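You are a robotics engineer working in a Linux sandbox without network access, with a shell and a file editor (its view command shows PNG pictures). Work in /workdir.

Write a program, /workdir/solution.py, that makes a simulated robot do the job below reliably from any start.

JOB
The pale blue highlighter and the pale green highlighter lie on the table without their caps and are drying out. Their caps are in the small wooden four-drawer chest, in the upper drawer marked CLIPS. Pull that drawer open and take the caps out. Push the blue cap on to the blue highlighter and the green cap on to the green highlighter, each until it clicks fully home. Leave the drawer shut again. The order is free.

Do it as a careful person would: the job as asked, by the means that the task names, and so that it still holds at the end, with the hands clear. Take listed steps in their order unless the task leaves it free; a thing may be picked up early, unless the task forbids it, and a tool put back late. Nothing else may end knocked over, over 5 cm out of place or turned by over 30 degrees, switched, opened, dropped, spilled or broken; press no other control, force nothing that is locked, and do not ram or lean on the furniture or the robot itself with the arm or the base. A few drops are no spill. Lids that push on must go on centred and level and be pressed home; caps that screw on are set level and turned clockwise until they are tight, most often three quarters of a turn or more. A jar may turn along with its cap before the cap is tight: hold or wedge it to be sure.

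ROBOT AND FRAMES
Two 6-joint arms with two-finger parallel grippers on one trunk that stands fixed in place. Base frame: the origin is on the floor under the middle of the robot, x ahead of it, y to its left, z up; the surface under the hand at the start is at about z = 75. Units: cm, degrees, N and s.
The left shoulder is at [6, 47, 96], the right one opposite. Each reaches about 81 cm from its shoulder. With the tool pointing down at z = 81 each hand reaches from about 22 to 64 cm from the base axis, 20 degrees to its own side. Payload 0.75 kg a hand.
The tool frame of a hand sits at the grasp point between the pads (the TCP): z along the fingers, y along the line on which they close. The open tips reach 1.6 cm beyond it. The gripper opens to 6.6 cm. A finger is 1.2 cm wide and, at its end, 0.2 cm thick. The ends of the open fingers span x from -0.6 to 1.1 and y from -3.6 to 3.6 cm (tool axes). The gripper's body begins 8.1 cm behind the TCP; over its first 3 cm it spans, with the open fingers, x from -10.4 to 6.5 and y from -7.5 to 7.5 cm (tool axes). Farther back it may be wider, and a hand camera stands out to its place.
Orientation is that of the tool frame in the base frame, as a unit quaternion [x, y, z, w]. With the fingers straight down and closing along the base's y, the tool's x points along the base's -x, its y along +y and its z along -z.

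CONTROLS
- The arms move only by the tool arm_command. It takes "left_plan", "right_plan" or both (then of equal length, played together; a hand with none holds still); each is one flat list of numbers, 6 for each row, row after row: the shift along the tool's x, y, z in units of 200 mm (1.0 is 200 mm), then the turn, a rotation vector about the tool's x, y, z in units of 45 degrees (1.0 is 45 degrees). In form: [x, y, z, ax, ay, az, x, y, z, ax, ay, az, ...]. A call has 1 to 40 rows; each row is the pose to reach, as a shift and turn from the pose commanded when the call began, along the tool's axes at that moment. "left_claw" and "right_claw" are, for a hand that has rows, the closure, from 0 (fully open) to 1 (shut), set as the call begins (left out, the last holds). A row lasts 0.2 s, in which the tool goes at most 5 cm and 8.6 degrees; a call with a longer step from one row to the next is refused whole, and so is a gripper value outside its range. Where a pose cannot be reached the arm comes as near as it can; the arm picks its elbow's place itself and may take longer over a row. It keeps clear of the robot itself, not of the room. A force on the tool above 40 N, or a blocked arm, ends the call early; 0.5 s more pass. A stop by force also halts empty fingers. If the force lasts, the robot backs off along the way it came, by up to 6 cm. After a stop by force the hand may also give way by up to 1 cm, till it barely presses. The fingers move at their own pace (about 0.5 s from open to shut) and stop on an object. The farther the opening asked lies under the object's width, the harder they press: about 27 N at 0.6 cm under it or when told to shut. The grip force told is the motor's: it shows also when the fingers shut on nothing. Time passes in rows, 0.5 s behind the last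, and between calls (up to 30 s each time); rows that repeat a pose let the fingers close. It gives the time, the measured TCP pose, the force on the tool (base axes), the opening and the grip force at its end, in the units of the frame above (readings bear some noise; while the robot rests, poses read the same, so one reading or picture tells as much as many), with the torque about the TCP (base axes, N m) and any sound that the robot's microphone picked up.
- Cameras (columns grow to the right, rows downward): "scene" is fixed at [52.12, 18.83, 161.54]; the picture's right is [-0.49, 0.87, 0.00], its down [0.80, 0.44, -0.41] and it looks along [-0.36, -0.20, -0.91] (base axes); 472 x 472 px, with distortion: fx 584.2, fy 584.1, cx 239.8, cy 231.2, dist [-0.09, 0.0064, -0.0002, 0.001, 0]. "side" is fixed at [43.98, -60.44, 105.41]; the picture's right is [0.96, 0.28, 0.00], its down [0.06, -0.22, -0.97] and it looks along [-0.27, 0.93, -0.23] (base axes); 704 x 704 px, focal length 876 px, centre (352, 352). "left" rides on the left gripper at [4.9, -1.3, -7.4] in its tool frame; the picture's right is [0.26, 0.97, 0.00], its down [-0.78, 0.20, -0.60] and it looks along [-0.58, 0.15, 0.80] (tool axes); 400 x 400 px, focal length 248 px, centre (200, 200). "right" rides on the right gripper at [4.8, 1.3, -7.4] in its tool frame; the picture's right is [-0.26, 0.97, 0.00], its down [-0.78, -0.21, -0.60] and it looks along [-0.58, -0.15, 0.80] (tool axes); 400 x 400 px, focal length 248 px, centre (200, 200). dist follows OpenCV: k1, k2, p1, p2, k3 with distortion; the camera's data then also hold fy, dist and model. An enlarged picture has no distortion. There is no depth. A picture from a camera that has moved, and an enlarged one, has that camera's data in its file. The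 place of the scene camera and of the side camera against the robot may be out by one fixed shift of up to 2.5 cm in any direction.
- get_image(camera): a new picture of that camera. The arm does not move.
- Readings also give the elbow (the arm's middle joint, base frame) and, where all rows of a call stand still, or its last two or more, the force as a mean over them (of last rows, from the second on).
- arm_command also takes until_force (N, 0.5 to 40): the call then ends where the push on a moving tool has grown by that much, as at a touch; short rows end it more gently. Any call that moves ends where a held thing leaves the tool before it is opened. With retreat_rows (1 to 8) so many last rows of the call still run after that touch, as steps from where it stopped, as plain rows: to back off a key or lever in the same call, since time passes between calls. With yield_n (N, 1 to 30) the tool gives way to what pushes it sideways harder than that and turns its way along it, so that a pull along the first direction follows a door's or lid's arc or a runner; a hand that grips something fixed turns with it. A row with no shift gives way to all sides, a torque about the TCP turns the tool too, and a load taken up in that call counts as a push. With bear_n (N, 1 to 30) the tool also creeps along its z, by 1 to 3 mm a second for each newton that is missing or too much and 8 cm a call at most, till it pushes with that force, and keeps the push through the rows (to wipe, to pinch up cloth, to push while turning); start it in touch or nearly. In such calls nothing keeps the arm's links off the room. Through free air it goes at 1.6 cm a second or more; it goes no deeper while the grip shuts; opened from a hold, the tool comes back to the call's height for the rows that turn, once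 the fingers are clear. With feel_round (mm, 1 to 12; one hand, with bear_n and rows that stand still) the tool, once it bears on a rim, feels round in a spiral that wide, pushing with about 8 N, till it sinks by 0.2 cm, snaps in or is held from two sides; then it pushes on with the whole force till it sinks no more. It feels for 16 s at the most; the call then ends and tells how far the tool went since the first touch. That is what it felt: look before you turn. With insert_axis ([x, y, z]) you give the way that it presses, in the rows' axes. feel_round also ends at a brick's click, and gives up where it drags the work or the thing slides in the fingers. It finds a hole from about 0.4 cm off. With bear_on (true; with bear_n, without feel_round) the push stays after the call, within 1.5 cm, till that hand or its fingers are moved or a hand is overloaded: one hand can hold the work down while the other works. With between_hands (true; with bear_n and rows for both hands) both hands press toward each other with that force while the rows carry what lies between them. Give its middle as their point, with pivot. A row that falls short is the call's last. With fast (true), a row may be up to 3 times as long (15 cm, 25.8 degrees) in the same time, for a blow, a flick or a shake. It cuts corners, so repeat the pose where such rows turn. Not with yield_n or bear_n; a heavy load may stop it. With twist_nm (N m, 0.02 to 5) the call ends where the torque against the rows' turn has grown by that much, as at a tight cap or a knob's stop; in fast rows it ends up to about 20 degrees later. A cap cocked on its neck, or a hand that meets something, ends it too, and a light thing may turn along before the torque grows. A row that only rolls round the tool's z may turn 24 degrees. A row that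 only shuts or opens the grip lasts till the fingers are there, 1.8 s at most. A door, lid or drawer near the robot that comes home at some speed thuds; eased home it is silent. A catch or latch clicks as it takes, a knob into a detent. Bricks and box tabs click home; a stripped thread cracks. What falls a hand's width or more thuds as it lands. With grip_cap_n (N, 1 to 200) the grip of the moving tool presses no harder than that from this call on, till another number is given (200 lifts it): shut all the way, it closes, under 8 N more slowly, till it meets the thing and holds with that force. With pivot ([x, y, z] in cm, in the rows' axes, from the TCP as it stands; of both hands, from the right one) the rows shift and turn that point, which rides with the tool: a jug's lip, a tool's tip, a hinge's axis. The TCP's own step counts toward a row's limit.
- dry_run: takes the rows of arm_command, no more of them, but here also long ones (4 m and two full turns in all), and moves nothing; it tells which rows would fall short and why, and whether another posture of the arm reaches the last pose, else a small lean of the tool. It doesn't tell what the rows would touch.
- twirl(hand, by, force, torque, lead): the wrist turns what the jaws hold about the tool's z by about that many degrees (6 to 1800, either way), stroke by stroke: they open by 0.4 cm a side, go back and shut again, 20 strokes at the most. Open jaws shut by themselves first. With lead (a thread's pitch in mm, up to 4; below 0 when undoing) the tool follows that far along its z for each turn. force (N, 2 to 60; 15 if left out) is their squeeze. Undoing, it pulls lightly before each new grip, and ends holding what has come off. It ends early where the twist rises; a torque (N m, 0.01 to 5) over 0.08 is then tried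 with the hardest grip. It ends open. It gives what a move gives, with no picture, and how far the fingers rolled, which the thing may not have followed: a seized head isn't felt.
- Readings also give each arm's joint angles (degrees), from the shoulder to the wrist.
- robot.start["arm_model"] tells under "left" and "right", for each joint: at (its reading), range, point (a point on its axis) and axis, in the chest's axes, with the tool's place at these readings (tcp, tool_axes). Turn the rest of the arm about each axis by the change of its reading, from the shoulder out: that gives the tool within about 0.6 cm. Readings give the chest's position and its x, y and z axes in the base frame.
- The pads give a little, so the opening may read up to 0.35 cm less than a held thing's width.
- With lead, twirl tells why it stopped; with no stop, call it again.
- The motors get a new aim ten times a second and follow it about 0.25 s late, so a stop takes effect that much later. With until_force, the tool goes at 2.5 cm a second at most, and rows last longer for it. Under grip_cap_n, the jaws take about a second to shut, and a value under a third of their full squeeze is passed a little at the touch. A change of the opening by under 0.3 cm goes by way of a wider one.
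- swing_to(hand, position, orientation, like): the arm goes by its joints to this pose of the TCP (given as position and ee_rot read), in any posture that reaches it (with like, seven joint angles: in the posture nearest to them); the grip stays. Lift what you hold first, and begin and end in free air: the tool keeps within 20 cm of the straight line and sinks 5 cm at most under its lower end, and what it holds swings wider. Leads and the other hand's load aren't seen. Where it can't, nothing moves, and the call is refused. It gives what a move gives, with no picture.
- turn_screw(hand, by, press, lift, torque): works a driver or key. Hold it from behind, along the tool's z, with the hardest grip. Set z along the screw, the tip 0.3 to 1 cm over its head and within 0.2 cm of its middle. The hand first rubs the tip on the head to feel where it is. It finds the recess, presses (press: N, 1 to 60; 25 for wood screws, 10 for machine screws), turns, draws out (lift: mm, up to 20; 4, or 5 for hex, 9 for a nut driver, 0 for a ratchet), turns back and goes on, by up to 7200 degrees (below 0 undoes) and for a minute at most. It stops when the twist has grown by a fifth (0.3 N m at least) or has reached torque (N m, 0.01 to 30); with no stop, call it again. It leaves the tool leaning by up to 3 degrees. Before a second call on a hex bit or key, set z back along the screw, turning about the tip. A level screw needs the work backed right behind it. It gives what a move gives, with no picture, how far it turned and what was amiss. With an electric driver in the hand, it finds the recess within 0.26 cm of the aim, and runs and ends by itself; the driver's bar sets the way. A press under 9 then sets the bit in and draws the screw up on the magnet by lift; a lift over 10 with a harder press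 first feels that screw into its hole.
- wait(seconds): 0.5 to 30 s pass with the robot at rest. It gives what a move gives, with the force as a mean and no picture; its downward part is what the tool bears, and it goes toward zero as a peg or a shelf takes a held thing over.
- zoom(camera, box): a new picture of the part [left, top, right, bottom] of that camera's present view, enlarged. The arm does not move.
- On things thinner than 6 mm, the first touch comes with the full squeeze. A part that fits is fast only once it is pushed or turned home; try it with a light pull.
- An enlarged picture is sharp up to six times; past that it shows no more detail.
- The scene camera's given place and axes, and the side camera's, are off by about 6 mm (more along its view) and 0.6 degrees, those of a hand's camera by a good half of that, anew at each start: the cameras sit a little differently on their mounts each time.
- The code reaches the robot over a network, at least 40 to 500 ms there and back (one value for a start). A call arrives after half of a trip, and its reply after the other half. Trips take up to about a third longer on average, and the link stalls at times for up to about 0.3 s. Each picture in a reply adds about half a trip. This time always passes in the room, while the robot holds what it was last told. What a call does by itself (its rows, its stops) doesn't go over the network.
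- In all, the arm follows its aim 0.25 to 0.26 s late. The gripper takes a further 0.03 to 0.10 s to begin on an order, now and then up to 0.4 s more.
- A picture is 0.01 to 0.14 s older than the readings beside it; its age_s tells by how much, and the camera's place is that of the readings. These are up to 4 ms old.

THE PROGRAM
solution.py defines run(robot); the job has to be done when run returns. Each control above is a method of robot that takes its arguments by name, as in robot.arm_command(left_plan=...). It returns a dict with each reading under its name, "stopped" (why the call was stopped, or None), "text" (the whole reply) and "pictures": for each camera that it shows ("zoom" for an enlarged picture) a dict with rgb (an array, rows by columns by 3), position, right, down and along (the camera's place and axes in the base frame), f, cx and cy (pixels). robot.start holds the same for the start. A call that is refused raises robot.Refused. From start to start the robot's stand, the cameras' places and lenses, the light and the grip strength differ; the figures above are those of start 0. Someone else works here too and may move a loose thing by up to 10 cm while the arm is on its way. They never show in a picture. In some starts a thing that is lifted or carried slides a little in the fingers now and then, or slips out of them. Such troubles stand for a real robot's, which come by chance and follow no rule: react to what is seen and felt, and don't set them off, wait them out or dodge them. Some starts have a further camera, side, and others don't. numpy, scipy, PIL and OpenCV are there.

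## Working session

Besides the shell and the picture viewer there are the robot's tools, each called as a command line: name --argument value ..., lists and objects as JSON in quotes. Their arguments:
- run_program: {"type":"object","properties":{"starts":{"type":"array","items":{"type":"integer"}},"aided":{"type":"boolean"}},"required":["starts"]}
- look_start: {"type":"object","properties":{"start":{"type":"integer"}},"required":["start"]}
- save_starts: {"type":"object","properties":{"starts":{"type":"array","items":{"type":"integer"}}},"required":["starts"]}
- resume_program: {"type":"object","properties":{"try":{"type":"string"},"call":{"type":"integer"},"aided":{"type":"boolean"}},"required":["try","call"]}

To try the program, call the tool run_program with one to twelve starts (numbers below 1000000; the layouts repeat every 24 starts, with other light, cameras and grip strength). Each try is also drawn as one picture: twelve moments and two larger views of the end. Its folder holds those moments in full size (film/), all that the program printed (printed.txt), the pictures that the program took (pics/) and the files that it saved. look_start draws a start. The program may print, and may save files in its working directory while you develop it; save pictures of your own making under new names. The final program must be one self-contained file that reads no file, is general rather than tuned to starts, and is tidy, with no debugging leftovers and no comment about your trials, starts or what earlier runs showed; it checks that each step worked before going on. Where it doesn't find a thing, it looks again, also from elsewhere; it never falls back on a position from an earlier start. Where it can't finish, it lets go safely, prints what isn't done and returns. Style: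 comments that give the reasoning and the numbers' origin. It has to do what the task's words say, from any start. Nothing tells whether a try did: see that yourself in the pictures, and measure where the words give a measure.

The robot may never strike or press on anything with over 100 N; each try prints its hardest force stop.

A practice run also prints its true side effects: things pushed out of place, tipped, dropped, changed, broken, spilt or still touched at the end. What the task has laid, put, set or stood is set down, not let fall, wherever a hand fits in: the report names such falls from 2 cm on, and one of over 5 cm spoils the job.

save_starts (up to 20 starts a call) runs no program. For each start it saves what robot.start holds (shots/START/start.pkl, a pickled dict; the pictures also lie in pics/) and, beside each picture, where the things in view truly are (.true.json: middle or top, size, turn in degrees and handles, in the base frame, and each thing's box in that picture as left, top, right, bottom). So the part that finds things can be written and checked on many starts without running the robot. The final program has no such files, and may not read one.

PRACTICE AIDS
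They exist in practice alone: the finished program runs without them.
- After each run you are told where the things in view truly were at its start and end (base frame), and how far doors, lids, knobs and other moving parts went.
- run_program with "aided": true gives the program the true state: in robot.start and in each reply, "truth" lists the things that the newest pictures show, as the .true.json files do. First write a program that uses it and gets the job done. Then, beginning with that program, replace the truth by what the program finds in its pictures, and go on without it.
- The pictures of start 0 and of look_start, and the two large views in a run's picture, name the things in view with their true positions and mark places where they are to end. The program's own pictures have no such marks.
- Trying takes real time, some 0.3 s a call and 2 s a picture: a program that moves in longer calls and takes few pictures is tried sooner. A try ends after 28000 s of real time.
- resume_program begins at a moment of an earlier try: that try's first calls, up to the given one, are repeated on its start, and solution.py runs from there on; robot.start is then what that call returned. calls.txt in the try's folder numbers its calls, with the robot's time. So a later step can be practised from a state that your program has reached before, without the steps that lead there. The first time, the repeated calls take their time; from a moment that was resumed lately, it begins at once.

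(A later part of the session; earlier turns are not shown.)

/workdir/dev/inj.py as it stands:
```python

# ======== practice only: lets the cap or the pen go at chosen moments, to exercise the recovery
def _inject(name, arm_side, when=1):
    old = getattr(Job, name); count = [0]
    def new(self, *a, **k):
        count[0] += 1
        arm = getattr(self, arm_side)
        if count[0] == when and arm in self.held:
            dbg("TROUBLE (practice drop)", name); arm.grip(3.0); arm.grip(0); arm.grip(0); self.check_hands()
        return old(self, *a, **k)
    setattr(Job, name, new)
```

```bash
cd /workdir; ls dev; wc -l dev/p*.py dev/hooks.py dev/inj.py; cat dev/mk.sh dev/s.sh dev/d.sh; dev/s.sh 021
```

```text
crop.py
d.sh
e1.py
e2.py
e3.py
e4.py
e5.py
e6.py
e7.py
e8.py
e9.py
g1.py
g2.py
g3.py
g4.py
g5.py
geo.py
hooks.py
inj.py
kin.py
lib0.py
mk.sh
mont.py
off.py
old_p6_a.py
old_p6_b.py
p0_geom.py
p1_fit.py
p2_shapes.py
p3_arm.py
p4_find.py
p5_plan.py
p6_task.py
rp.py
s.sh
shapefit.py
t1.py
t10.py
t11.py
t12.py
t13.py
t14.py
t15.py
t16.py
t17.py
t18.py
t19.py
t2.py
t20.py
t21.py
t22.py
t23.py
t24.py
t3.py
t4.py
t5.py
t6.py
t7.py
t8.py
t9.py
viz.py
   67 dev/p0_geom.py
  258 dev/p1_fit.py
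   56 dev/p2_shapes.py
  207 dev/p3_arm.py
  173 dev/p4_find.py
   93 dev/p5_plan.py
  608 dev/p6_task.py
   65 dev/hooks.py
   11 dev/inj.py
 1538 total
#!/bin/bash
cd /workdir/dev; cat p0_geom.py p1_fit.py p2_shapes.py p3_arm.py p4_find.py p5_plan.py p6_task.py hooks.py inj.py > ../solution.py; for l in "$@"; do echo "$l" >> ../solution.py; done; python3 -m py_compile ../solution.py && wc -l ../solution.py
#!/bin/bash
# short account of each start of a run
for d in /workdir/runs/$1_*; do echo "== $(basename $d) $(tail -1 $d/calls.txt)"; grep -h "TROUBLE\|STOP\|SOUND\|Error\|laid" $d/dbg.txt | sed 's/  */ /g' | cut -c1-${2:-230}; done
#!/bin/bash
# usage: d.sh run [first line]
tail -n +${2:-1} /workdir/runs/$1*/dbg.txt | sed 's/np.float64//g; s/np.float32//g; s/np.int64//g; s/  */ /g' | cut -c1-260
== 021_start1 135 162.1 s arm_command
[55 t=65] TROUBLE it is no longer where it was seen [[23.2, -7.2, 75.6, -168.0, 90], [38.0, -9.4, 75.6, -90.0, 90], [29.9, 10.1, 85.0, -89.0, 0], [30.0, 6.1, 85.0, -89.0, 0]]
[75 t=89] STOP stopped in row 4 (right hand): the held thing left the tool; the commanded pose is now the measured one
[75 t=89] TROUBLE it slipped out of the right hand [[22.6, -7.3, 75.6, -90.0, 90], [38.0, -9.4, 75.6, -90.0, 90], [29.9, 10.1, 85.0, -89.0, 0], [30.0, 6.1, 85.0, -89.0, 0]]
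[95 t=113] STOP stopped in row 4 (right hand): the held thing left the tool; the commanded pose is now the measured one
[95 t=113] TROUBLE it slipped out of the right hand [[22.3, -7.4, 75.6, -88.0, 90], [38.0, -9.4, 75.6, -90.0, 90], [29.9, 10.1, 85.0, -89.0, 0], [30.0, 6.1, 85.0, -89.0, 0]]
[115 t=138] STOP stopped in row 4 (right hand): the held thing left the tool; the commanded pose is now the measured one
[115 t=138] TROUBLE it slipped out of the right hand [[21.6, -7.5, 75.6, -88.0, 90], [38.0, -9.4, 75.6, -90.0, 90], [29.9, 10.1, 85.0, -89.0, 0], [30.0, 6.1, 85.0, -89.0, 0]]
[135 t=162] STOP stopped in row 4 (right hand): the held thing left the tool; the commanded pose is now the measured one
[135 t=162] TROUBLE it slipped out of the right hand [[21.1, -7.7, 75.6, -86.0, 90], [38.0, -9.4, 75.6, -90.0, 90], [29.9, 10.1, 85.0, -89.0, 0], [30.0, 6.1, 85.0, -89.0, 0]]
== 021_start4 282 364.6 s get_image
[60 t=69] TROUBLE it slipped out of the right hand [[33.3, -9.2, 75.6, -92.0, 90], [43.0, -9.4, 75.6, -90.0, 90], [35.0, 11.0, 85.0, -92.0, 0]]
[139 t=170] SOUND heard snap
[163 t=207] laid [1.12 0.46 0.13]
[239 t=302] SOUND heard snap
[263 t=338] laid [0.81 0.14 0.62]
[277 t=359] SOUND heard thud
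```

```bash
cd /workdir; cat dev/p6_task.py | head -420
```

```text
# ---------------------------------------------------------------- the job

COLOURS = ("blue", "green")


class Job:
    """The left hand works the drawer and holds the caps; the right hand holds the pens."""

    def __init__(self, robot):
        self.robot, self.team = robot, []
        self.team += [Arm(robot, side, self.team) for side in ("left", "right")]
        self.left, self.right = self.team
        self.chest, self.column, self.out = None, -COLUMN, 0.0
        self.divide = {"left": -0.07, "right": -0.07}  # the tint between green and blue, for each hand's camera
        self.held = {}  # for each hand that holds something: its shape, and its frame in the tool frame
        self.origins = {}  # for each hand: how what it holds lay before
        self.bridge, self.twist = pose(), np.eye(3)
        self.colour = None  # the one being worked on
        self.homes = {}  # for each colour: where the pen lay when it was first taken up
        self.strays = {}  # for each colour whose cap has been disturbed: where on the table it was last, or None
        self.others = []  # what else was on the table at the last look
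        self.capped = set()

    # ------------------------------------------------------------ getting about

    def other(self, arm):
        return self.team[arm is self.left]

    def obstacles(self):
        return furniture(self.chest, self.column, self.out) if self.chest is not None else []

    @property
    def drawer(self):
        return self.chest @ pose((-self.out, self.column, 0))

    def on_table(self, x, y, height=0):
        return carry(self.chest, (x, y, 0)) * (1, 1, 0) + Z * (TABLE + height)

    def holding(self, arm):
        """The frame of what the hand holds, as that arm reads it."""
        return arm.tool @ self.held[arm][1]

    def check_hands(self):
        lost = [arm for arm in self.held if arm.opening < 0.7]
        for arm in lost:
            del self.held[arm]
        if lost:
            raise Trouble(f"it slipped out of the {lost[0].side} hand")

    def travel(self, arm, goal, opening=None):
        """Goes to the goal, over the top if the straight way passes anything more closely than its ends do."""
        points = hand_points(max(arm.opening, opening or 0))
        if arm in self.held:
            points = np.vstack([points, carry(self.held[arm][1], np.vstack(self.held[arm][0]))])
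        obstacles = self.obstacles() + [table(TABLE)] + hand_boxes(self.other(arm).tool)
        needed = min(3.0, room([arm.tool, goal], points, obstacles) - 0.3)
        low = min(arm.tool[2, 3], goal[2, 3])
        for height in low + np.array([0, 4, 8, 12, 16, 20]):
            stops = [arm.tool] + [moved(end, Z * (height - end[2, 3])) if end[2, 3] < height else end for end in (arm.tool, goal)] + [goal]
            path = [moved(a, *np.split(difference(b, a) * share, 2)) for a, b in zip(stops, stops[1:]) for share in np.linspace(0, 1, 9)]
            if room(path, points, obstacles) > needed:
                break
        for stop in [stop for before, stop in zip(stops, stops[1:]) if stop is not before]:
            stopped = arm.move(stop, 2.5, opening)["stopped"]
            self.check_hands()
            if stopped:
                raise Trouble(f"the {arm.side} arm was stopped on its way")
            opening = None

    def park(self, arm):
        """Takes the arm off the part of the table where the pens lie, if it is there."""
        side = carry(inverse(self.chest), arm.tool[:3, 3])[1]
        if side < -8 if arm is self.left else side > -44:
            x, y, z = (-8, -3, 24) if arm is self.left else (-4, -50, 18)
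            self.travel(arm, pose(self.on_table(x, y, z), hand_axes(-90, 0)))

    def calibrate(self, arm, places):
        """Learns the camera's place on the hand. The dark fingers need something lighter behind them for that."""
        views = []
        for place in places:
            self.travel(arm, place, 3.0)
            arm.grip(3.0)
            views.append((arm.look(), arm.opening))
            arm.grip(arm.FULL)
            views.append((arm.look(), arm.opening))
            if arm.learn_mount(views):
                return
        raise Trouble(f"the {arm.side} camera does not show its fingers clearly")

    # ------------------------------------------------------------ the drawer

    def see_chest(self, play=0.02, slack=1.2):
        """Updates the chest's place from a new picture, and tells whether it was where it was expected."""
        fit, chest, out = fit_chest(self.left.look(), self.chest, self.column, self.out, play, slack)
        match = fit.share @ fit.seen / max(fit.seen.sum(), 1)
        show(fit, "chest"); dbg("chest", difference(chest, pose()), round(out, 2), fit.share, round(match, 2))
        if match > 0.55:
            self.chest, self.out = chest, out
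        return match > 0.55

    def find_chest(self):
        for x, y, yaw in ((24, 16, 0), (24, 2, -10), (24, 32, 15), (34, 16, 0), (30, -8, -25)):
            self.travel(self.left, pose((x, y, 105), hand_axes(yaw, 28)), self.left.FULL)
            self.chest = spot_chest(self.left.look())
            if self.chest is None:
                continue
            self.travel(self.left, pose(self.on_table(-12.6, -1, 27), hand_axes(heading(self.chest[:3, 0]), 32)))
            self.chest = spot_chest(self.left.look())
            if self.chest is not None and self.see_chest():
                labels = [self.chest @ pose((0, column, LABEL_Z)) for column in (-COLUMN, COLUMN)]
                likeness = [word_likeness(self.left.look(carry(label, LABEL * 1.4)), label, "CLIPS") for label in labels]
                dbg("CLIPS", np.array(likeness))
                if max(likeness) > max(min(likeness) + 0.1, 0.55):
                    self.column = (-COLUMN, COLUMN)[np.argmax(likeness)]
                    return
        self.chest = None
        raise Trouble("no chest with an upper drawer marked CLIPS was found")

    def slide_drawer(self, goal):
        """Takes the knob, slides the drawer till it is out by so much, and lets go."""
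        left = self.left

        def at_knob(back):  # leaning, so that the fingers, which widen toward the hand, stay off the drawer's front
            return self.drawer @ tips_at((-1.25, 0, KNOB_Z - 0.6), hand_axes(0, 30)) @ pose(-Z * back)

        self.put_back(left)
        if self.right.tool[1, 3] > self.on_table(0, -20)[1]:
            self.park(self.right)
        self.travel(left, at_knob(9), 4.5)
        for back, play in ((5, 0.5), (2, 0.1), (0, 0.02)):
            if not self.see_chest(play):
                raise Trouble("the chest is not where it was")
            left.move(at_knob(back), 1.0)
        if self.see_chest(slack=0.5) and np.linalg.norm((at_knob(0) - left.tool)[:3, 3]) > 0.2:
            left.move(at_knob(0))
        left.grip(0)
        if not 0.8 < left.opening < 1.8:  # the knob's head is 1.5 across, and the pads give
            left.grip(4.5)
            left.move(at_knob(9))
            raise Trouble("the fingers missed the knob")
        way, begin = -unit(self.chest[:3, 0] * (1, 1, 0)), left.tool
        left.move(moved(begin, way * (goal - self.out)), 0.6)  # 3 cm a second leaves the caps standing
        beyond = -0.4 * (goal == 0)  # so that it surely comes home; the soft arm gives way by that much
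        left.push(way * (goal + beyond - self.out - (left.tool - begin)[:3, 3] @ way), 0.3)
        self.out = float(np.clip(self.out + (left.tool - begin)[:3, 3] @ way, 0, TRAVEL))
        dbg("slid", difference(left.tool, begin), left.opening)
        left.grip(4.5)
        left.move(left.tool @ pose(-Z * 7))
        if not self.see_chest(play=1.0) or abs(self.out - goal) > (1.0 if goal else 0.3):
            raise Trouble("the drawer has not gone all the way")

    def open_drawer(self):
        if self.chest is None:
            self.find_chest()
        if self.out < TRAVEL - 1:
            self.slide_drawer(TRAVEL)

    # ------------------------------------------------------------ finding pens and caps

    def sort(self, arm, things):
        """Names things of one kind by their colours. Two side by side set the divide, whatever the camera's cast."""
        things = sorted((thing for thing in things if np.isfinite(thing.tint)), key=lambda thing: -thing.seen * thing.share ** 4)[:2]
        if len(things) == 2 and abs(things[0].tint - things[1].tint) > 0.08:
            self.divide[arm.side] = (things[0].tint + things[1].tint) / 2
        return {COLOURS[int(thing.tint < self.divide[arm.side])]: thing for thing in reversed(things)}

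    def look_in_drawer(self):
        left = self.left
        self.open_drawer()
        axes = turn(Z * heading(self.chest[:3, 0])) @ turn(-Y * 10) @ hand_axes(-90, 0)
        self.travel(left, vantage(left, carry(self.drawer, (6, 0, 11)), 22, axes), left.FULL)
        if not self.see_chest(play=0.6, slack=2.0):
            raise Trouble("the open drawer is not where it was")
        caps = in_drawer(left.look(carry(self.drawer, TRAY)), self.drawer)
        for cap in caps: show(cap.fit, "cap"); dbg("cap", carry(inverse(self.drawer), cap.middle), cap.frame[:3, 2], round(cap.share, 2), round(cap.tint, 2))
        return left, caps

    def look_at_table(self, place):
        arm = self.left if carry(inverse(self.chest), place)[1] > -14 else self.right
        self.put_back(arm)
        if arm is self.left and self.out > 1:
            self.slide_drawer(0)  # it hides that part of the table
        self.park(self.other(arm))
        self.travel(arm, vantage(arm, place, 30, hand_axes(-90, -25 if arm is self.right else 5)), arm.FULL)
        things = on_table(arm.look())
        for pen in things: show(pen.fit, "pen"); dbg("table", arm.side, len(pen.shape), pen.shape is CAP, pen.middle, pen.frame[:3, 2], round(pen.share, 2), pen.seen, round(pen.tint, 2))
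        return arm, things

    def examine(self, arm, cap):
        """A lying cap in an enlarged picture, which tells its ends apart and on which facet it lies; or None."""
        sight = CloseSight(arm.look(cap.middle + box(*[(-2.3, 2.3)] * 3)), CAP)
        tried = []
        for flip in (0, 180):
            for facet in FACETS:
                axes = cap.frame[:3, :3] @ turn(X * flip) @ turn(Z * facet)
                guesses = [pose(cap.middle, turn(Z * yaw) @ axes) @ pose(-middle_of(CAP)) for yaw in range(-40, 41, 5)]
                guess = sight.sweep(guesses, toward(sight.picture, cap.middle), (0.4, 0.4, 2), (0.08, 0.08, 1))
                tried.append(Seen(sight, guess, [1, 1, 1, 3, 3, 3], 0.15))
        best = max(tried, key=lambda thing: thing.share)
        show(best.fit, "examine"); dbg("examine", best.middle, best.frame[:3, 2], np.array([thing.share for thing in tried]), [(t["centre"], t["yaw"], t["tilt"]) for t in truth("highlighter cap")])
        return best if best.share > 0.6 else None

    def find(self, shape):
        """The thing of that shape in the present colour, and what else lies near it."""
        places = [self.on_table(x, y) for x, y in ((-0.5, -26), (-8, -26), (6, -26), (-3, -40), (-6, -16), (-3, -54), (-8, -6), (-8, 6))]
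        if shape is CAP:  # None stands for the drawer
            places = [self.strays[self.colour]] * (self.strays.get(self.colour) is not None) + [None] + places if self.colour in self.strays else [None] + places
        for place in places:
            arm, things = self.look_in_drawer() if place is None else self.look_at_table(place)
            found = self.sort(arm, [thing for thing in things if thing.shape is shape and thing.share > 0.8]).get(self.colour)
            others = [thing for thing in things if thing is not found]
            if place is not None:
                self.others = others
            if found and shape is CAP:
                self.strays[self.colour] = None if place is None else found.middle
                found = found if upright(found.frame) else self.examine(arm, found)
            if found:
                return found, others
        raise Trouble(f"the {self.colour} {'cap' if shape is CAP else 'highlighter'} was not found")

    # ------------------------------------------------------------ taking up and setting down

    def choose_grip(self, arm, thing, others, for_joining):
        """The hand's pose in the thing's frame, and the opening, that leave the most room on the way down; or None."""
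        obstacles = self.obstacles() + [other.bounds for other in others]
        obstacles.append(table(carry(thing.frame, np.vstack(thing.shape))[:, 2].min() - 1))
        options = []
        for tool, width, worth, what in grips(thing, for_joining):
            for opening in width + np.array([1.9, 1.3, 0.8]):
                free = room([moved(tool, Z * up) for up in (0, 1.5, 3, 6)], hand_points(opening), obstacles)
                if free > 0.05:
                    options.append((worth + min(free, 0.6) + 0.12 * (opening - width), tool, opening, (what, round(free, 2))))
                if free > 0.6:
                    break
        for _, tool, opening, what in sorted(options, key=lambda option: -option[0])[:40]:
            if arm.reaches(tool, 10) and arm.reaches(moved(tool, Z * 9)):
                dbg("grip", arm.side, what, opening)
                return inverse(thing.frame) @ tool, opening
        return None

    def fetch(self, shape):
        """Takes up a pen with the right hand or a cap with the left, in the grip that the joining needs."""
        for _ in range(3):
            thing, others = self.find(shape)
            taker = self.left if upright(thing.frame) else self.right
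            grip = self.choose_grip(taker, thing, others, True)
            if not grip:
                self.rearrange(taker, thing, others)
                continue
            self.pick(taker, thing, others, *grip)
            if shape is CAP and taker is self.right:
                self.hand_over()
            return
        raise Trouble("it cannot be taken in the right grip")

    def free_places(self, arm, thing, grip):
        """Free places on the table to which the arm can bring the thing, turning it about the vertical only."""
        homes = [Thing(CAPPED, home) for colour, home in self.homes.items() if colour != self.colour or thing.shape is CAP]
        obstacles = self.obstacles() + [other.bounds for other in homes + self.others]
        spots = box((-10, -7, -4, -1, 2, 5, 8), range(-42, -12, 3), range(0, 360, 30))
        turned = [0 if upright(thing.frame) else angle(turn(Z * yaw) @ thing.frame[:3, 2], Y) for yaw in spots[:, 2]]
        for x, y, yaw in spots[np.argsort(np.hypot(spots[:, 0], spots[:, 1] + 24) + 0.05 * np.array(turned))]:
            height = thing.middle[2] - carry(thing.frame, np.vstack(thing.shape))[:, 2].min()
            place = pose(self.on_table(x, y, height), turn(Z * yaw)) @ pose(-thing.middle) @ thing.frame
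            if (room([place], spread_over(thing.shape), obstacles) > 2.5 and room([place @ grip], hand_points(4), obstacles) > 1
                    and arm.reaches(place @ grip, 10)):
                yield Thing(thing.shape, place)

    def rearrange(self, taker, thing, others):
        """Moves a thing that has come to lie awkwardly to where the taker can get it, with whichever hand can do so."""
        for helper in (self.right, self.left) if not thing.high else (self.left, self.right):
            grip = self.choose_grip(helper, thing, others, False)
            for place in self.free_places(helper, thing, grip[0]) if grip else ():
                if self.choose_grip(taker, place, self.others, True):
                    dbg("station", carry(inverse(self.chest), place.middle), place.frame[:3, 2])
                    self.pick(helper, thing, others, *grip)
                    self.origins[helper] = place.frame @ inverse(thing.frame) @ self.origins[helper]
                    return self.put_down(helper, place.frame @ grip[0] @ self.held[helper][1])
        if self.out < 1 or thing.high:
            raise Trouble("there is no room for the fingers")
        self.slide_drawer(0)

    def track(self, arm, thing, slack, hidden):
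        """The thing found anew within slack of where it was; or None."""
        picture = arm.look(carry(thing.frame, np.vstack(thing.shape))[:, None] + box(*[(-slack - 0.5, slack + 0.5)] * 3)).without(hidden)
        sight = CloseSight(picture, CAP) if thing.shape is CAP else Sight(picture, thing.shape, brightness, 0.02)
        guesses = [pose(thing.middle, turn(Z * yaw)) @ pose(-thing.middle) @ thing.frame for yaw in (-4, 0, 4)]
        step = max(0.08, slack / 25)
        guess = sight.sweep(guesses, toward(picture, thing.middle), (slack, slack, min(slack, 2)), (step, step, max(0.3, slack / 6)))
        thing = Seen(sight, guess, [1, 1, 1, 2, 2, 4] if thing.shape is CAP else [1, 1, 1, 3, 3, 0.1], 0.3)
        show(thing.fit, "track"); dbg("track", thing.middle, round(thing.share, 2), thing.seen, round(thing.tint, 2))
        return thing if thing.share > (0.55 if thing.shape is CAP else 0.8) else None

    def close_on(self, arm, thing, hidden, grip, opening, way, slack):
        """Comes at the thing from that way, looking again at every stage, and grips it."""
        first = thing
        try:
            for distance, slack in ((5, slack), (2.5, 1.2), (0, 0.6), (0, 0.6), (0, 0.4), (None, 0.4)):
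                thing = self.track(arm, thing, slack, [solid + thing.middle - first.middle for solid in hidden])
                if thing is None:
                    raise Trouble("it is no longer where it was seen")
                dbg("   miss", difference(thing.frame @ grip, arm.tool))
                if distance is None or np.linalg.norm((thing.frame @ grip - arm.tool)[:3, 3]) < 0.22:
                    break
                goal = moved(thing.frame @ grip, way * distance)
                stopped = arm.move(goal, 1.0, opening)["stopped"]
                self.check_hands()
                if stopped or (arm.tool - goal)[:3, 3] @ way > 0.8:
                    raise Trouble("something is in the fingers' way")
            arm.grip(0)
            dbg("shut", arm.opening)
            if not 0.9 < arm.opening < opening - 0.5:
                arm.grip(opening)
                raise Trouble("the fingers missed it")
        except Trouble:
            arm.move(moved(arm.tool, way * 8))
            raise
        self.held[arm] = thing.shape, squared(inverse(arm.tool) @ thing.frame)

    def pick(self, arm, thing, others, grip, opening):
        self.put_back(arm)
        if not thing.high or arm is self.right:
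            self.park(self.other(arm))
        self.travel(arm, moved(thing.frame @ grip, Z * 9), max(opening, 4.5))
        self.close_on(arm, thing, [carry(other.frame, other.shape[0]) for other in others], grip, opening, Z, 2 if thing.high else 4)
        self.origins[arm] = self.holding(arm)
        if thing.shape is not CAP:
            self.homes.setdefault(self.colour, self.origins[arm])
        arm.move(moved(arm.tool, Z * (7 if thing.high else 3)), 1.0)
        self.check_hands()

    def put_down(self, arm, place):
        """Lowers what the hand holds at the place, given as the thing's own frame, till it rests, and lets go."""
        self.park(self.other(arm))
        self.travel(arm, moved(place @ inverse(self.held[arm][1]), Z * 3.5))
        self.see_held(arm)
        arm.move(moved(place @ inverse(self.held[arm][1]), Z * 2), 0.8)
        top = arm.tool[2, 3]
        for depth in np.arange(0.6, 5, 0.6):  # the arm gives 1 cm to 5 N, so the touch shows as a lag, and is light
            arm.push(-Z * 0.6, 0.3)
            self.check_hands()
            if top - arm.tool[2, 3] < depth - 0.5:
                break
        dbg("put", depth, difference(self.holding(arm), place))
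        arm.push(Z * 0.5)
        if self.held.pop(arm)[0] is CAP:
            self.strays[self.colour] = place[:3, 3]
        arm.grip(arm.opening + 1.5)
        arm.move(moved(arm.tool, Z * 9))

    def put_back(self, arm):
        """Frees the hand: a pen goes where it lay, a cap to a free place on the table."""
        if arm in self.held:
            shape, frame = self.held[arm]
            thing = Thing(shape, self.origins[arm])
            self.put_down(arm, (next(self.free_places(arm, thing, inverse(frame)), thing) if shape is CAP else thing).frame)

    def see_held(self, arm):
        """Finds how the thing sits in the fingers now: it may have slid or pivoted between the pads."""
        shape, frame = self.held[arm]
        picture = arm.look(carry(self.holding(arm), box((-2, 2), (-1.5, 1.5), (-4, CAP_LENGTH + 1))))
        self.check_hands()
        sight = CloseSight(picture, shape)
        guesses = [arm.tool @ pose(TIP, turn(Y * pitch)) @ pose(-TIP) @ frame for pitch in range(-18, 19, 3)]
        guess = sight.sweep(guesses, arm.tool[:3, :3], (1.3, 0.07, 1.3), (0.06, 0.06, 0.06))
        fit = Fit([sight], lambda x: [nudged(guess, x)], [0.3, 0.1, 0.3, 2, 5, 2], (6, 4, 3, 3))
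        show(fit, "held"); dbg("held", arm.side, difference(inverse(arm.tool) @ fit.frames[0], frame), fit.share, fit.seen)
        if fit.share[0] > 0.5:
            self.held[arm] = shape, inverse(arm.tool) @ fit.frames[0]

    # ------------------------------------------------------------ bringing the hands together

    def plan_meeting(self, cap):
        """The frame for what the right hand holds, and the turn about it of a cap that sits so in the left hand.

        Both cameras are to look down on the joint, so that it shows lit and against the bare table; and it is to be
        as low, and as far from the table's edge, as room and reach allow.
        """
        pen = self.held[self.right][1]
        obstacles, points = self.obstacles() + [table(TABLE)], hand_points(WIDE)
        spins = [180 - heading(carry(inverse(frame), arm.mount[:3, 3] * (1, 0, 1))) for arm, frame in ((self.right, pen), (self.left, cap))]
        half_turns = round((spins[1] - spins[0]) / 180)  # the cap fits both ways round
        spin, twist = (sum(spins) - 180 * half_turns) / 2, turn(Z * 180 * half_turns)
        options = []
        for x, y, height in box((-1, -4, -7, -10), (-22, -25, -28, -31), (11, 13, 15, 17, 20, 23)):
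            place = self.on_table(x, y, height)
            for yaw, rise, _ in box((-10, 0, 10), (15, 25, 35), (0,)):
                frame = pose(place, turn(Z * (90 + yaw)) @ turn(Y * (90 - rise)) @ turn(Z * spin))
                tools = [frame @ inverse(pen)] + [frame @ pose(Z * gap, twist) @ inverse(cap) for gap in (2, 6)]
                views = [place - carry(tool, arm.mount[:3, 3]) for arm, tool in zip((self.right, self.left), tools)]
                behind = [place + view * height / max(-view[2], 1) for view in views]
                apart = min(4, room([pose()], behind, [other.bounds for other in self.others]))
                options.append((height - apart + 0.4 * abs(x + 2) + 0.05 * (abs(yaw) + abs(rise - 20)), frame, tools, (x, y, height, yaw, rise, apart)))
        for _, frame, (right, *lefts), what in sorted(options, key=lambda option: option[0]):
            if (room(lefts + [right], points, obstacles) > 2.5 and room(lefts, points, hand_boxes(right)) > 0
                    and self.right.reaches(right, 35) and self.left.reaches(lefts[0], 35) and self.left.reaches(lefts[1])):
                dbg("meet", np.array(what))
                return frame, twist
        raise Trouble("the hands cannot be brought together")

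    def meet(self, cap, opening=None):
        """Brings the left hand, in which a cap sits or is to sit so, to 7 cm before what the right hand holds."""
        left, right = self.team
        self.see_held(right)
        frame, self.twist = self.plan_meeting(cap)
        if room([left.tool], hand_points(left.opening), hand_boxes(frame @ inverse(self.held[right][1]))) < 3:
            self.park(left)
        self.travel(right, frame @ inverse(self.held[right][1]))
        self.travel(left, moved(self.holding(right) @ pose(Z * 7, self.twist), Z * 4) @ inverse(cap), opening)
        for arm in self.team:
            if arm in self.held:
                self.see_held(arm)
        self.greet()

    def fingers_of(self, arm, bridge):
        return [carry(bridge @ arm.tool, solid) for part in fingers(arm.opening) for solid in part]

    def greet(self):
```

```bash
cd /workdir; cat dev/p6_task.py | tail -n +420; cat dev/hooks.py dev/inj.py
```

```text
    def greet(self):
        """Finds what the right hand holds in the left camera, and so the bridge: what turns the right arm's readings
        into the left's. It is seen nearly end on, so the fingers round it help to tell how far off it is."""
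        left, right = self.team
        shape, frame = self.held[right][0], self.holding(right)
        picture = left.look(carry(frame, box((-4, 4), (-4, 4), (-6, NOSE + 2))))
        if left in self.held:
            picture = picture.without([carry(self.holding(left), CAP[0])])
        ends, roots = ([carry(inverse(self.held[right][1]), solid) for solid in part] for part in fingers(right.opening))
        sight = CloseSight(picture, shape + ends)
        guess = sight.sweep([frame], toward(picture, frame[:3, 3]), (4, 4, 3), (0.2, 0.2, 1.5))
        axes = toward(picture, guess[:3, 3])
        guess = moved(guess, axes[:, 2] * ((frame - guess)[:3, 3] @ axes[:, 2]))
        guess = sight.sweep([nudged(guess, np.r_[0, 0, 0, lean]) for lean in grid((6, 6, 4), (3, 3, 4))], axes, (0.45, 0.45, 4), (0.09, 0.09, 0.5))
        sight = CloseSight(picture.without([carry(guess, root) for root in roots]), shape + ends)
        fit = Fit([sight], lambda x: [nudged(guess, x)], [0.5, 0.5, 0.5, 3, 3, 3], (6, 4, 3, 3))
        show(fit, "greet"); dbg("greet", difference(fit.frames[0], frame), fit.share, fit.seen)
        if fit.share[0] < 0.5:
            raise Trouble("the left camera does not find what the right hand holds")
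        self.bridge = fit.frames[0] @ inverse(frame)

    def hand_over(self):
        """Passes a cap that lay on its side from the right hand to the left, which takes it as if it stood."""
        left, right = self.team
        grip = tips_at(Z * 2.15, turn(X * 180) @ turn(-Y * 20))  # half a centimetre short of the right hand's fingers
        self.meet(inverse(grip), 3.4)
        cap = Thing(CAP, self.bridge @ self.holding(right) @ pose(axes=self.twist))
        self.close_on(left, cap, self.fingers_of(right, self.bridge), grip, 3.4, cap.frame[:3, 2], 1.5)
        self.origins[left] = pose(self.origins[right][:3, 3])
        del self.held[right]
        right.grip(3.0)
        left.move(moved(left.tool, cap.frame[:3, 2] * 6), 1.0)
        self.check_hands()

    # ------------------------------------------------------------ putting the cap on

    def see_joint(self, slack):
        """Fits pen and cap in both cameras at once; returns the cap's frame in the pen's."""
        left, right = self.team
        left.rest()
        self.check_hands()
        pen, cap, bridge = self.holding(right), self.holding(left), self.bridge
        sights = []
        for arm, other, pen_here, cap_here, across in ((right, left, pen, inverse(bridge) @ cap, inverse(bridge)), (left, right, bridge @ pen, cap, bridge)):
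            picture = arm.look(np.vstack([carry(pen_here, box((-1.5, 1.5), (-1.5, 1.5), (-4,))), carry(cap_here, box((-1, 1), (-1, 1), (CAP_LENGTH + 0.5,)))]))
            picture = picture.without(self.fingers_of(other, across))
            sights += [CloseSight(picture.without([carry(cap_here, CAP[0])]), PEN),
                       CloseSight(picture.without([carry(pen_here, solid) for solid in PEN[2:]]), CAP)]
        step = max(slack / 14, 0.04)
        shifts = grid([slack] * 3, [step] * 3)
        scores = sights[1].scores(inverse(bridge) @ cap, -shifts @ bridge[:3, :3], step) + sights[2].scores(bridge @ pen, shifts, step)
        bridge = pose(shifts[scores.argmax()]) @ bridge

        def parts(x):
            return nudged(pen, x[:6]), nudged(cap, x[6:12]), bridge @ nudged(pen, x[12:]) @ inverse(pen)

        def place(x):
            new_pen, new_cap, new_bridge = parts(x)
            return [new_pen, inverse(new_bridge) @ new_cap, new_bridge @ new_pen, new_cap]

        fit = Fit(sights, place, [0.1, 0.05, 0.1, 1, 1, 1] * 2 + [0.3] * 3 + [min(4 * slack ** 1.5, 3)] * 3, (7, 5, 4, 3, 3))
        pen, cap, self.bridge = parts(fit.x)
        self.held = {right: (PEN, inverse(right.tool) @ pen), left: (CAP, inverse(left.tool) @ cap)}
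        joint = inverse(self.bridge @ pen) @ cap
        show(fit, "joint"); dbg("joint", difference(joint, pose(axes=self.twist)), fit.share, fit.seen, "s", shifts[scores.argmax()], fit.x[15:], true_joint())
        return joint

    def cap_at(self, gap, shift=(0, 0, 0)):
        """The left hand's pose for the cap to be in line with the pen, that far from its shoulder."""
        return moved(self.bridge @ self.holding(self.right) @ pose(Z * gap, self.twist), shift) @ inverse(self.held[self.left][1])

    def insert(self):
        """Brings the nib into the cap's mouth. The hole leaves it 0.3 cm of play the thin way and 0.2 the wide way."""
        # The right camera sees the cap only from near by; while the bridge is rough, it is safer under the nib.
        axis = (self.bridge @ self.holding(self.right))[:3, 2]
        self.left.move(self.cap_at(3.9, 1.3 * unit(axis * axis[2] - Z)), 1.0)
        self.see_joint(1.7)
        gap, slack = 3.3, 0.7
        for _ in range(16):
            for step in (NOSE + 0.1, NOSE - 0.2, gap) if gap < NOSE else (gap,):
                self.left.move(self.cap_at(step), 0.4)
                self.check_hands()
            x, y, z = self.see_joint(slack)[:3, 3]
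            if z < NOSE - 0.4 and abs(x) < 0.4 and abs(y) < 0.4:
                return
            slack = 0.5
            if gap < NOSE:  # the nib has met the rim
                gap = NOSE + 0.7
            else:
                gap = NOSE - 0.7 if z < NOSE + 0.7 and abs(x) < 0.17 and abs(y) < 0.13 else NOSE + 0.4
        raise Trouble("the nib does not go into the cap")

    def press_home(self):
        """Both arms lean toward each other, so that the joint stays where it is, harder and harder till it snaps."""
        left, right = self.team
        left.heard = ""
        for gap in (0.7, 0.1):
            left.move(self.cap_at(gap), 0.3)
            self.see_joint(0.5)
        cap, pen, aims = self.holding(left), self.holding(right), (left.aim, right.aim)
        strains = left.strain(-cap[:3, 2], cap[:3, 3]), right.strain(pen[:3, 2], pen[:3, 3])

        def bear(start, end):
            plans = [[moved(aim, *np.split(strain * force, 2)) for force in np.linspace(start, end, 7)[1:]] for aim, strain in zip(aims, strains)]
            stopped = left.play(plans[0], None, plans[1])["stopped"]
            left.rest()
            self.check_hands()
            if stopped:
                raise Trouble("the push was stopped")

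        force = 0
        while not self.clicked():
            if force == 30:  # the robot itself stops at 40 N, and its reading of force is 10 N out
                bear(force, 0)
                raise Trouble("the cap does not click home")
            force += 6
            bear(force - 6, force)
        dbg("force", force)
        bear(force, force + 3)
        self.see_joint(0.3)
        bear(force + 3, force / 2)  # the cap comes off at a light pull, so some push stays till the fingers are open

    def clicked(self):
        heard = self.left.heard
        return max(heard.rfind("snap"), heard.rfind("click")) > heard.rfind("pop")

    def join(self):
        left, right = self.team
        self.see_held(left)
        self.meet(self.held[left][1])
        axis = (self.bridge @ self.holding(right))[:3, 2]
        try:
            self.insert()
            self.press_home()
        except Trouble:
            left.move(moved(left.tool, axis * 7), 1.0)
            raise
        del self.held[left]
        left.grip(3.0)
        left.move(left.tool @ pose(-Z * 7))
        if not self.clicked():
            raise Trouble("the cap has come off again")
        self.held[right] = CAPPED, self.held[right][1]
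        self.capped.add(self.colour)

    # ------------------------------------------------------------ the whole job

    def prepare(self):
        self.calibrate(self.right, [pose((x, y, 101), hand_axes(0, lean)) for x, y, lean in ((38, -20, 12), (42, -28, 30), (34, -12, 45))])
        self.calibrate(self.left, [pose((x, y, 105), hand_axes(0, lean)) for x, y, lean in ((24, 16, 28), (30, 24, 40), (26, 6, 15))])

    def do_pen(self):
        left, right = self.team
        self.check_hands()
        while self.colour not in self.capped:
            if right in self.held and self.held[right][0] is CAP:
                self.hand_over()
            elif right not in self.held and (left in self.held or self.colour not in self.strays):
                self.fetch(PEN)  # first, as a rule: it can wait low over the table, where a fall does no harm
            elif left not in self.held:
                self.fetch(CAP)
            else:
                self.join()
        home = self.homes[self.colour]
        if right in self.held:
            self.put_down(right, home)
        pen, _ = self.find(CAPPED)
        dbg("laid", pen.middle - carry(home, middle_of(CAPPED)))

    def persist(self, tries, step, *arguments):
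        for _ in range(tries):
            try:
                step(*arguments)
                return True
            except Trouble as trouble:
                dbg("TROUBLE", trouble, [t["centre"] + [t["yaw"], t["tilt"]] for t in truth("highlighter") + truth("highlighter cap")])
                print(f"Trying again, since {trouble}.")
        return False

    def do(self):
        if self.persist(2, self.prepare) and self.persist(3, self.open_drawer):
            for self.colour in COLOURS:
                if not self.persist(5, self.do_pen): return
            if self.out > 0.3:
                self.persist(3, self.slide_drawer, 0)


def run(robot):
    Job(robot).do()

# ======== development hooks
import pickle, sys, time, os
np.set_printoptions(precision=2, suppress=True, linewidth=220)
LOG=[]; TRUTH={}; STATE={}; JOB=[]; SHAPES=[id(PEN),id(CAP),id(CAPPED)]
_job_init=Job.__init__
def _spy_job(self,robot): _job_init(self,robot); JOB[:]=[self]
Job.__init__=_spy_job
class Spy:
    def __init__(s,r): s._r=r; s.start=r.start; s.Refused=r.Refused; s.t=0; s.n=0; s._keep(r.start)
    def _keep(s,r):
        if r.get('truth'): TRUTH['now']=r['truth']
        if 'time' in r: s.t=r['time']
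    def __getattr__(s,k):
        f=getattr(s._r,k)
        def g(**a):
            s.n+=1
            if JOB and k in('zoom','get_image'):
                j=JOB[0]; STATE[s.n]=dict(mounts=[a.mount for a in j.team],held={a.side:(SHAPES.index(id(v[0])),v[1]) for a,v in j.held.items()},bridge=j.bridge,twist=j.twist,chest=j.chest,out=j.out)
            r=f(**a); s._keep(r)
            LOG.append((k,a,{x:y for x,y in r.items()}))
            if r.get('stopped'): dbg('   STOP',r['stopped'])
            for key in r:
                if 'sound' in key or 'hear' in key: dbg('   SOUND',key,r[key])
            return r
        return g
def truth(name): return [t for t in TRUTH.get('now',[]) if t['name']==name]
def true_joint():
    P=[t for t in truth('highlighter') if t['centre'][2]>78]; C=[t for t in truth('highlighter cap') if t['tilt']>20 and t['centre'][2]>78]
    if not P or not C: return ''
    def d(t): a,b=np.radians([t['yaw'],t['tilt']]); g=np.sign(np.sin(a)); return np.array([g*np.cos(a)*np.sin(b),g*np.sin(a)*np.sin(b),np.cos(b)])
    p,c=P[0],C[0]; z=d(p); z=z*np.sign(z[1]); w=d(c); w=w*np.sign(w[1]); y=unit(np.cross(Z,z)); x=np.cross(y,z)
    v=np.array(c['centre'])-1.8*w-np.array(p['centre'])-3.45*z
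    return f"TRUE {np.array([v@x,v@y,v@z])} {p['yaw']:.0f}/{p['tilt']} {c['yaw']:.0f}/{c['tilt']}"
NF=[0]
_fit_init=Fit.__init__
def _spy_fit(self,sights,place,spread,reaches,start=None):
    _fit_init(self,sights,place,spread,reaches,start)
    self._dbg=(sights,place(np.zeros(len(spread)) if start is None else np.array(start,float)))
Fit.__init__=_spy_fit
def show(fit,name):
    sights,f0=fit._dbg; pics={}
    for s,a,b in zip(sights,f0,fit.frames):
        p=s.picture
        if id(p.rgb) not in pics:
            im=np.ascontiguousarray((255*(p.rgb[...,::-1]/255.)**.75).astype(np.uint8))
            pics[id(p.rgb)]=im
        im=pics[id(p.rgb)]
        pts,nr,fd,cl=s.edges(b,3); px=p.project(carry(b,pts)); ok=cl&(abs(((px-fd)*nr).sum(1))<1.5)
        for q,o in zip(px,ok): cv2.circle(im,(int(q[0]*8-4),int(q[1]*8-4)),5,(0,200,0) if o else (0,0,255),-1,cv2.LINE_AA,3)
    os.makedirs('dbg',exist_ok=True)
    for im in pics.values():
        NF[0]+=1
        cv2.putText(im,f'{np.round(fit.share,2)} {fit.seen}',(3,im.shape[0]-6),0,.42,(0,255,255),1,cv2.LINE_AA)
        cv2.imwrite(f'dbg/{NF[0]:03d}_{name}.jpg',im,[1,90])
SPY=[None]
def dbg(*a):
    with open('dbg.txt','a') as f: print(f'[{SPY[0].n} t={SPY[0].t:.0f}]',*a,file=f)
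_run=run
def run(robot):
    SPY[0]=Spy(robot)
    try: _run(SPY[0])
    except Exception as e:
        import traceback; dbg(traceback.format_exc()); print('CRASH',repr(e))
    finally: pickle.dump((robot.start,LOG),open('log.pkl','wb')); pickle.dump(STATE,open('state.pkl','wb'))

# ======== practice only: lets the cap or the pen go at chosen moments, to exercise the recovery
def _inject(name, arm_side, when=1):
    old = getattr(Job, name); count = [0]
    def new(self, *a, **k):
        count[0] += 1
        arm = getattr(self, arm_side)
        if count[0] == when and arm in self.held:
            dbg("TROUBLE (practice drop)", name); arm.grip(3.0); arm.grip(0); arm.grip(0); self.check_hands()
        return old(self, *a, **k)
    setattr(Job, name, new)
```

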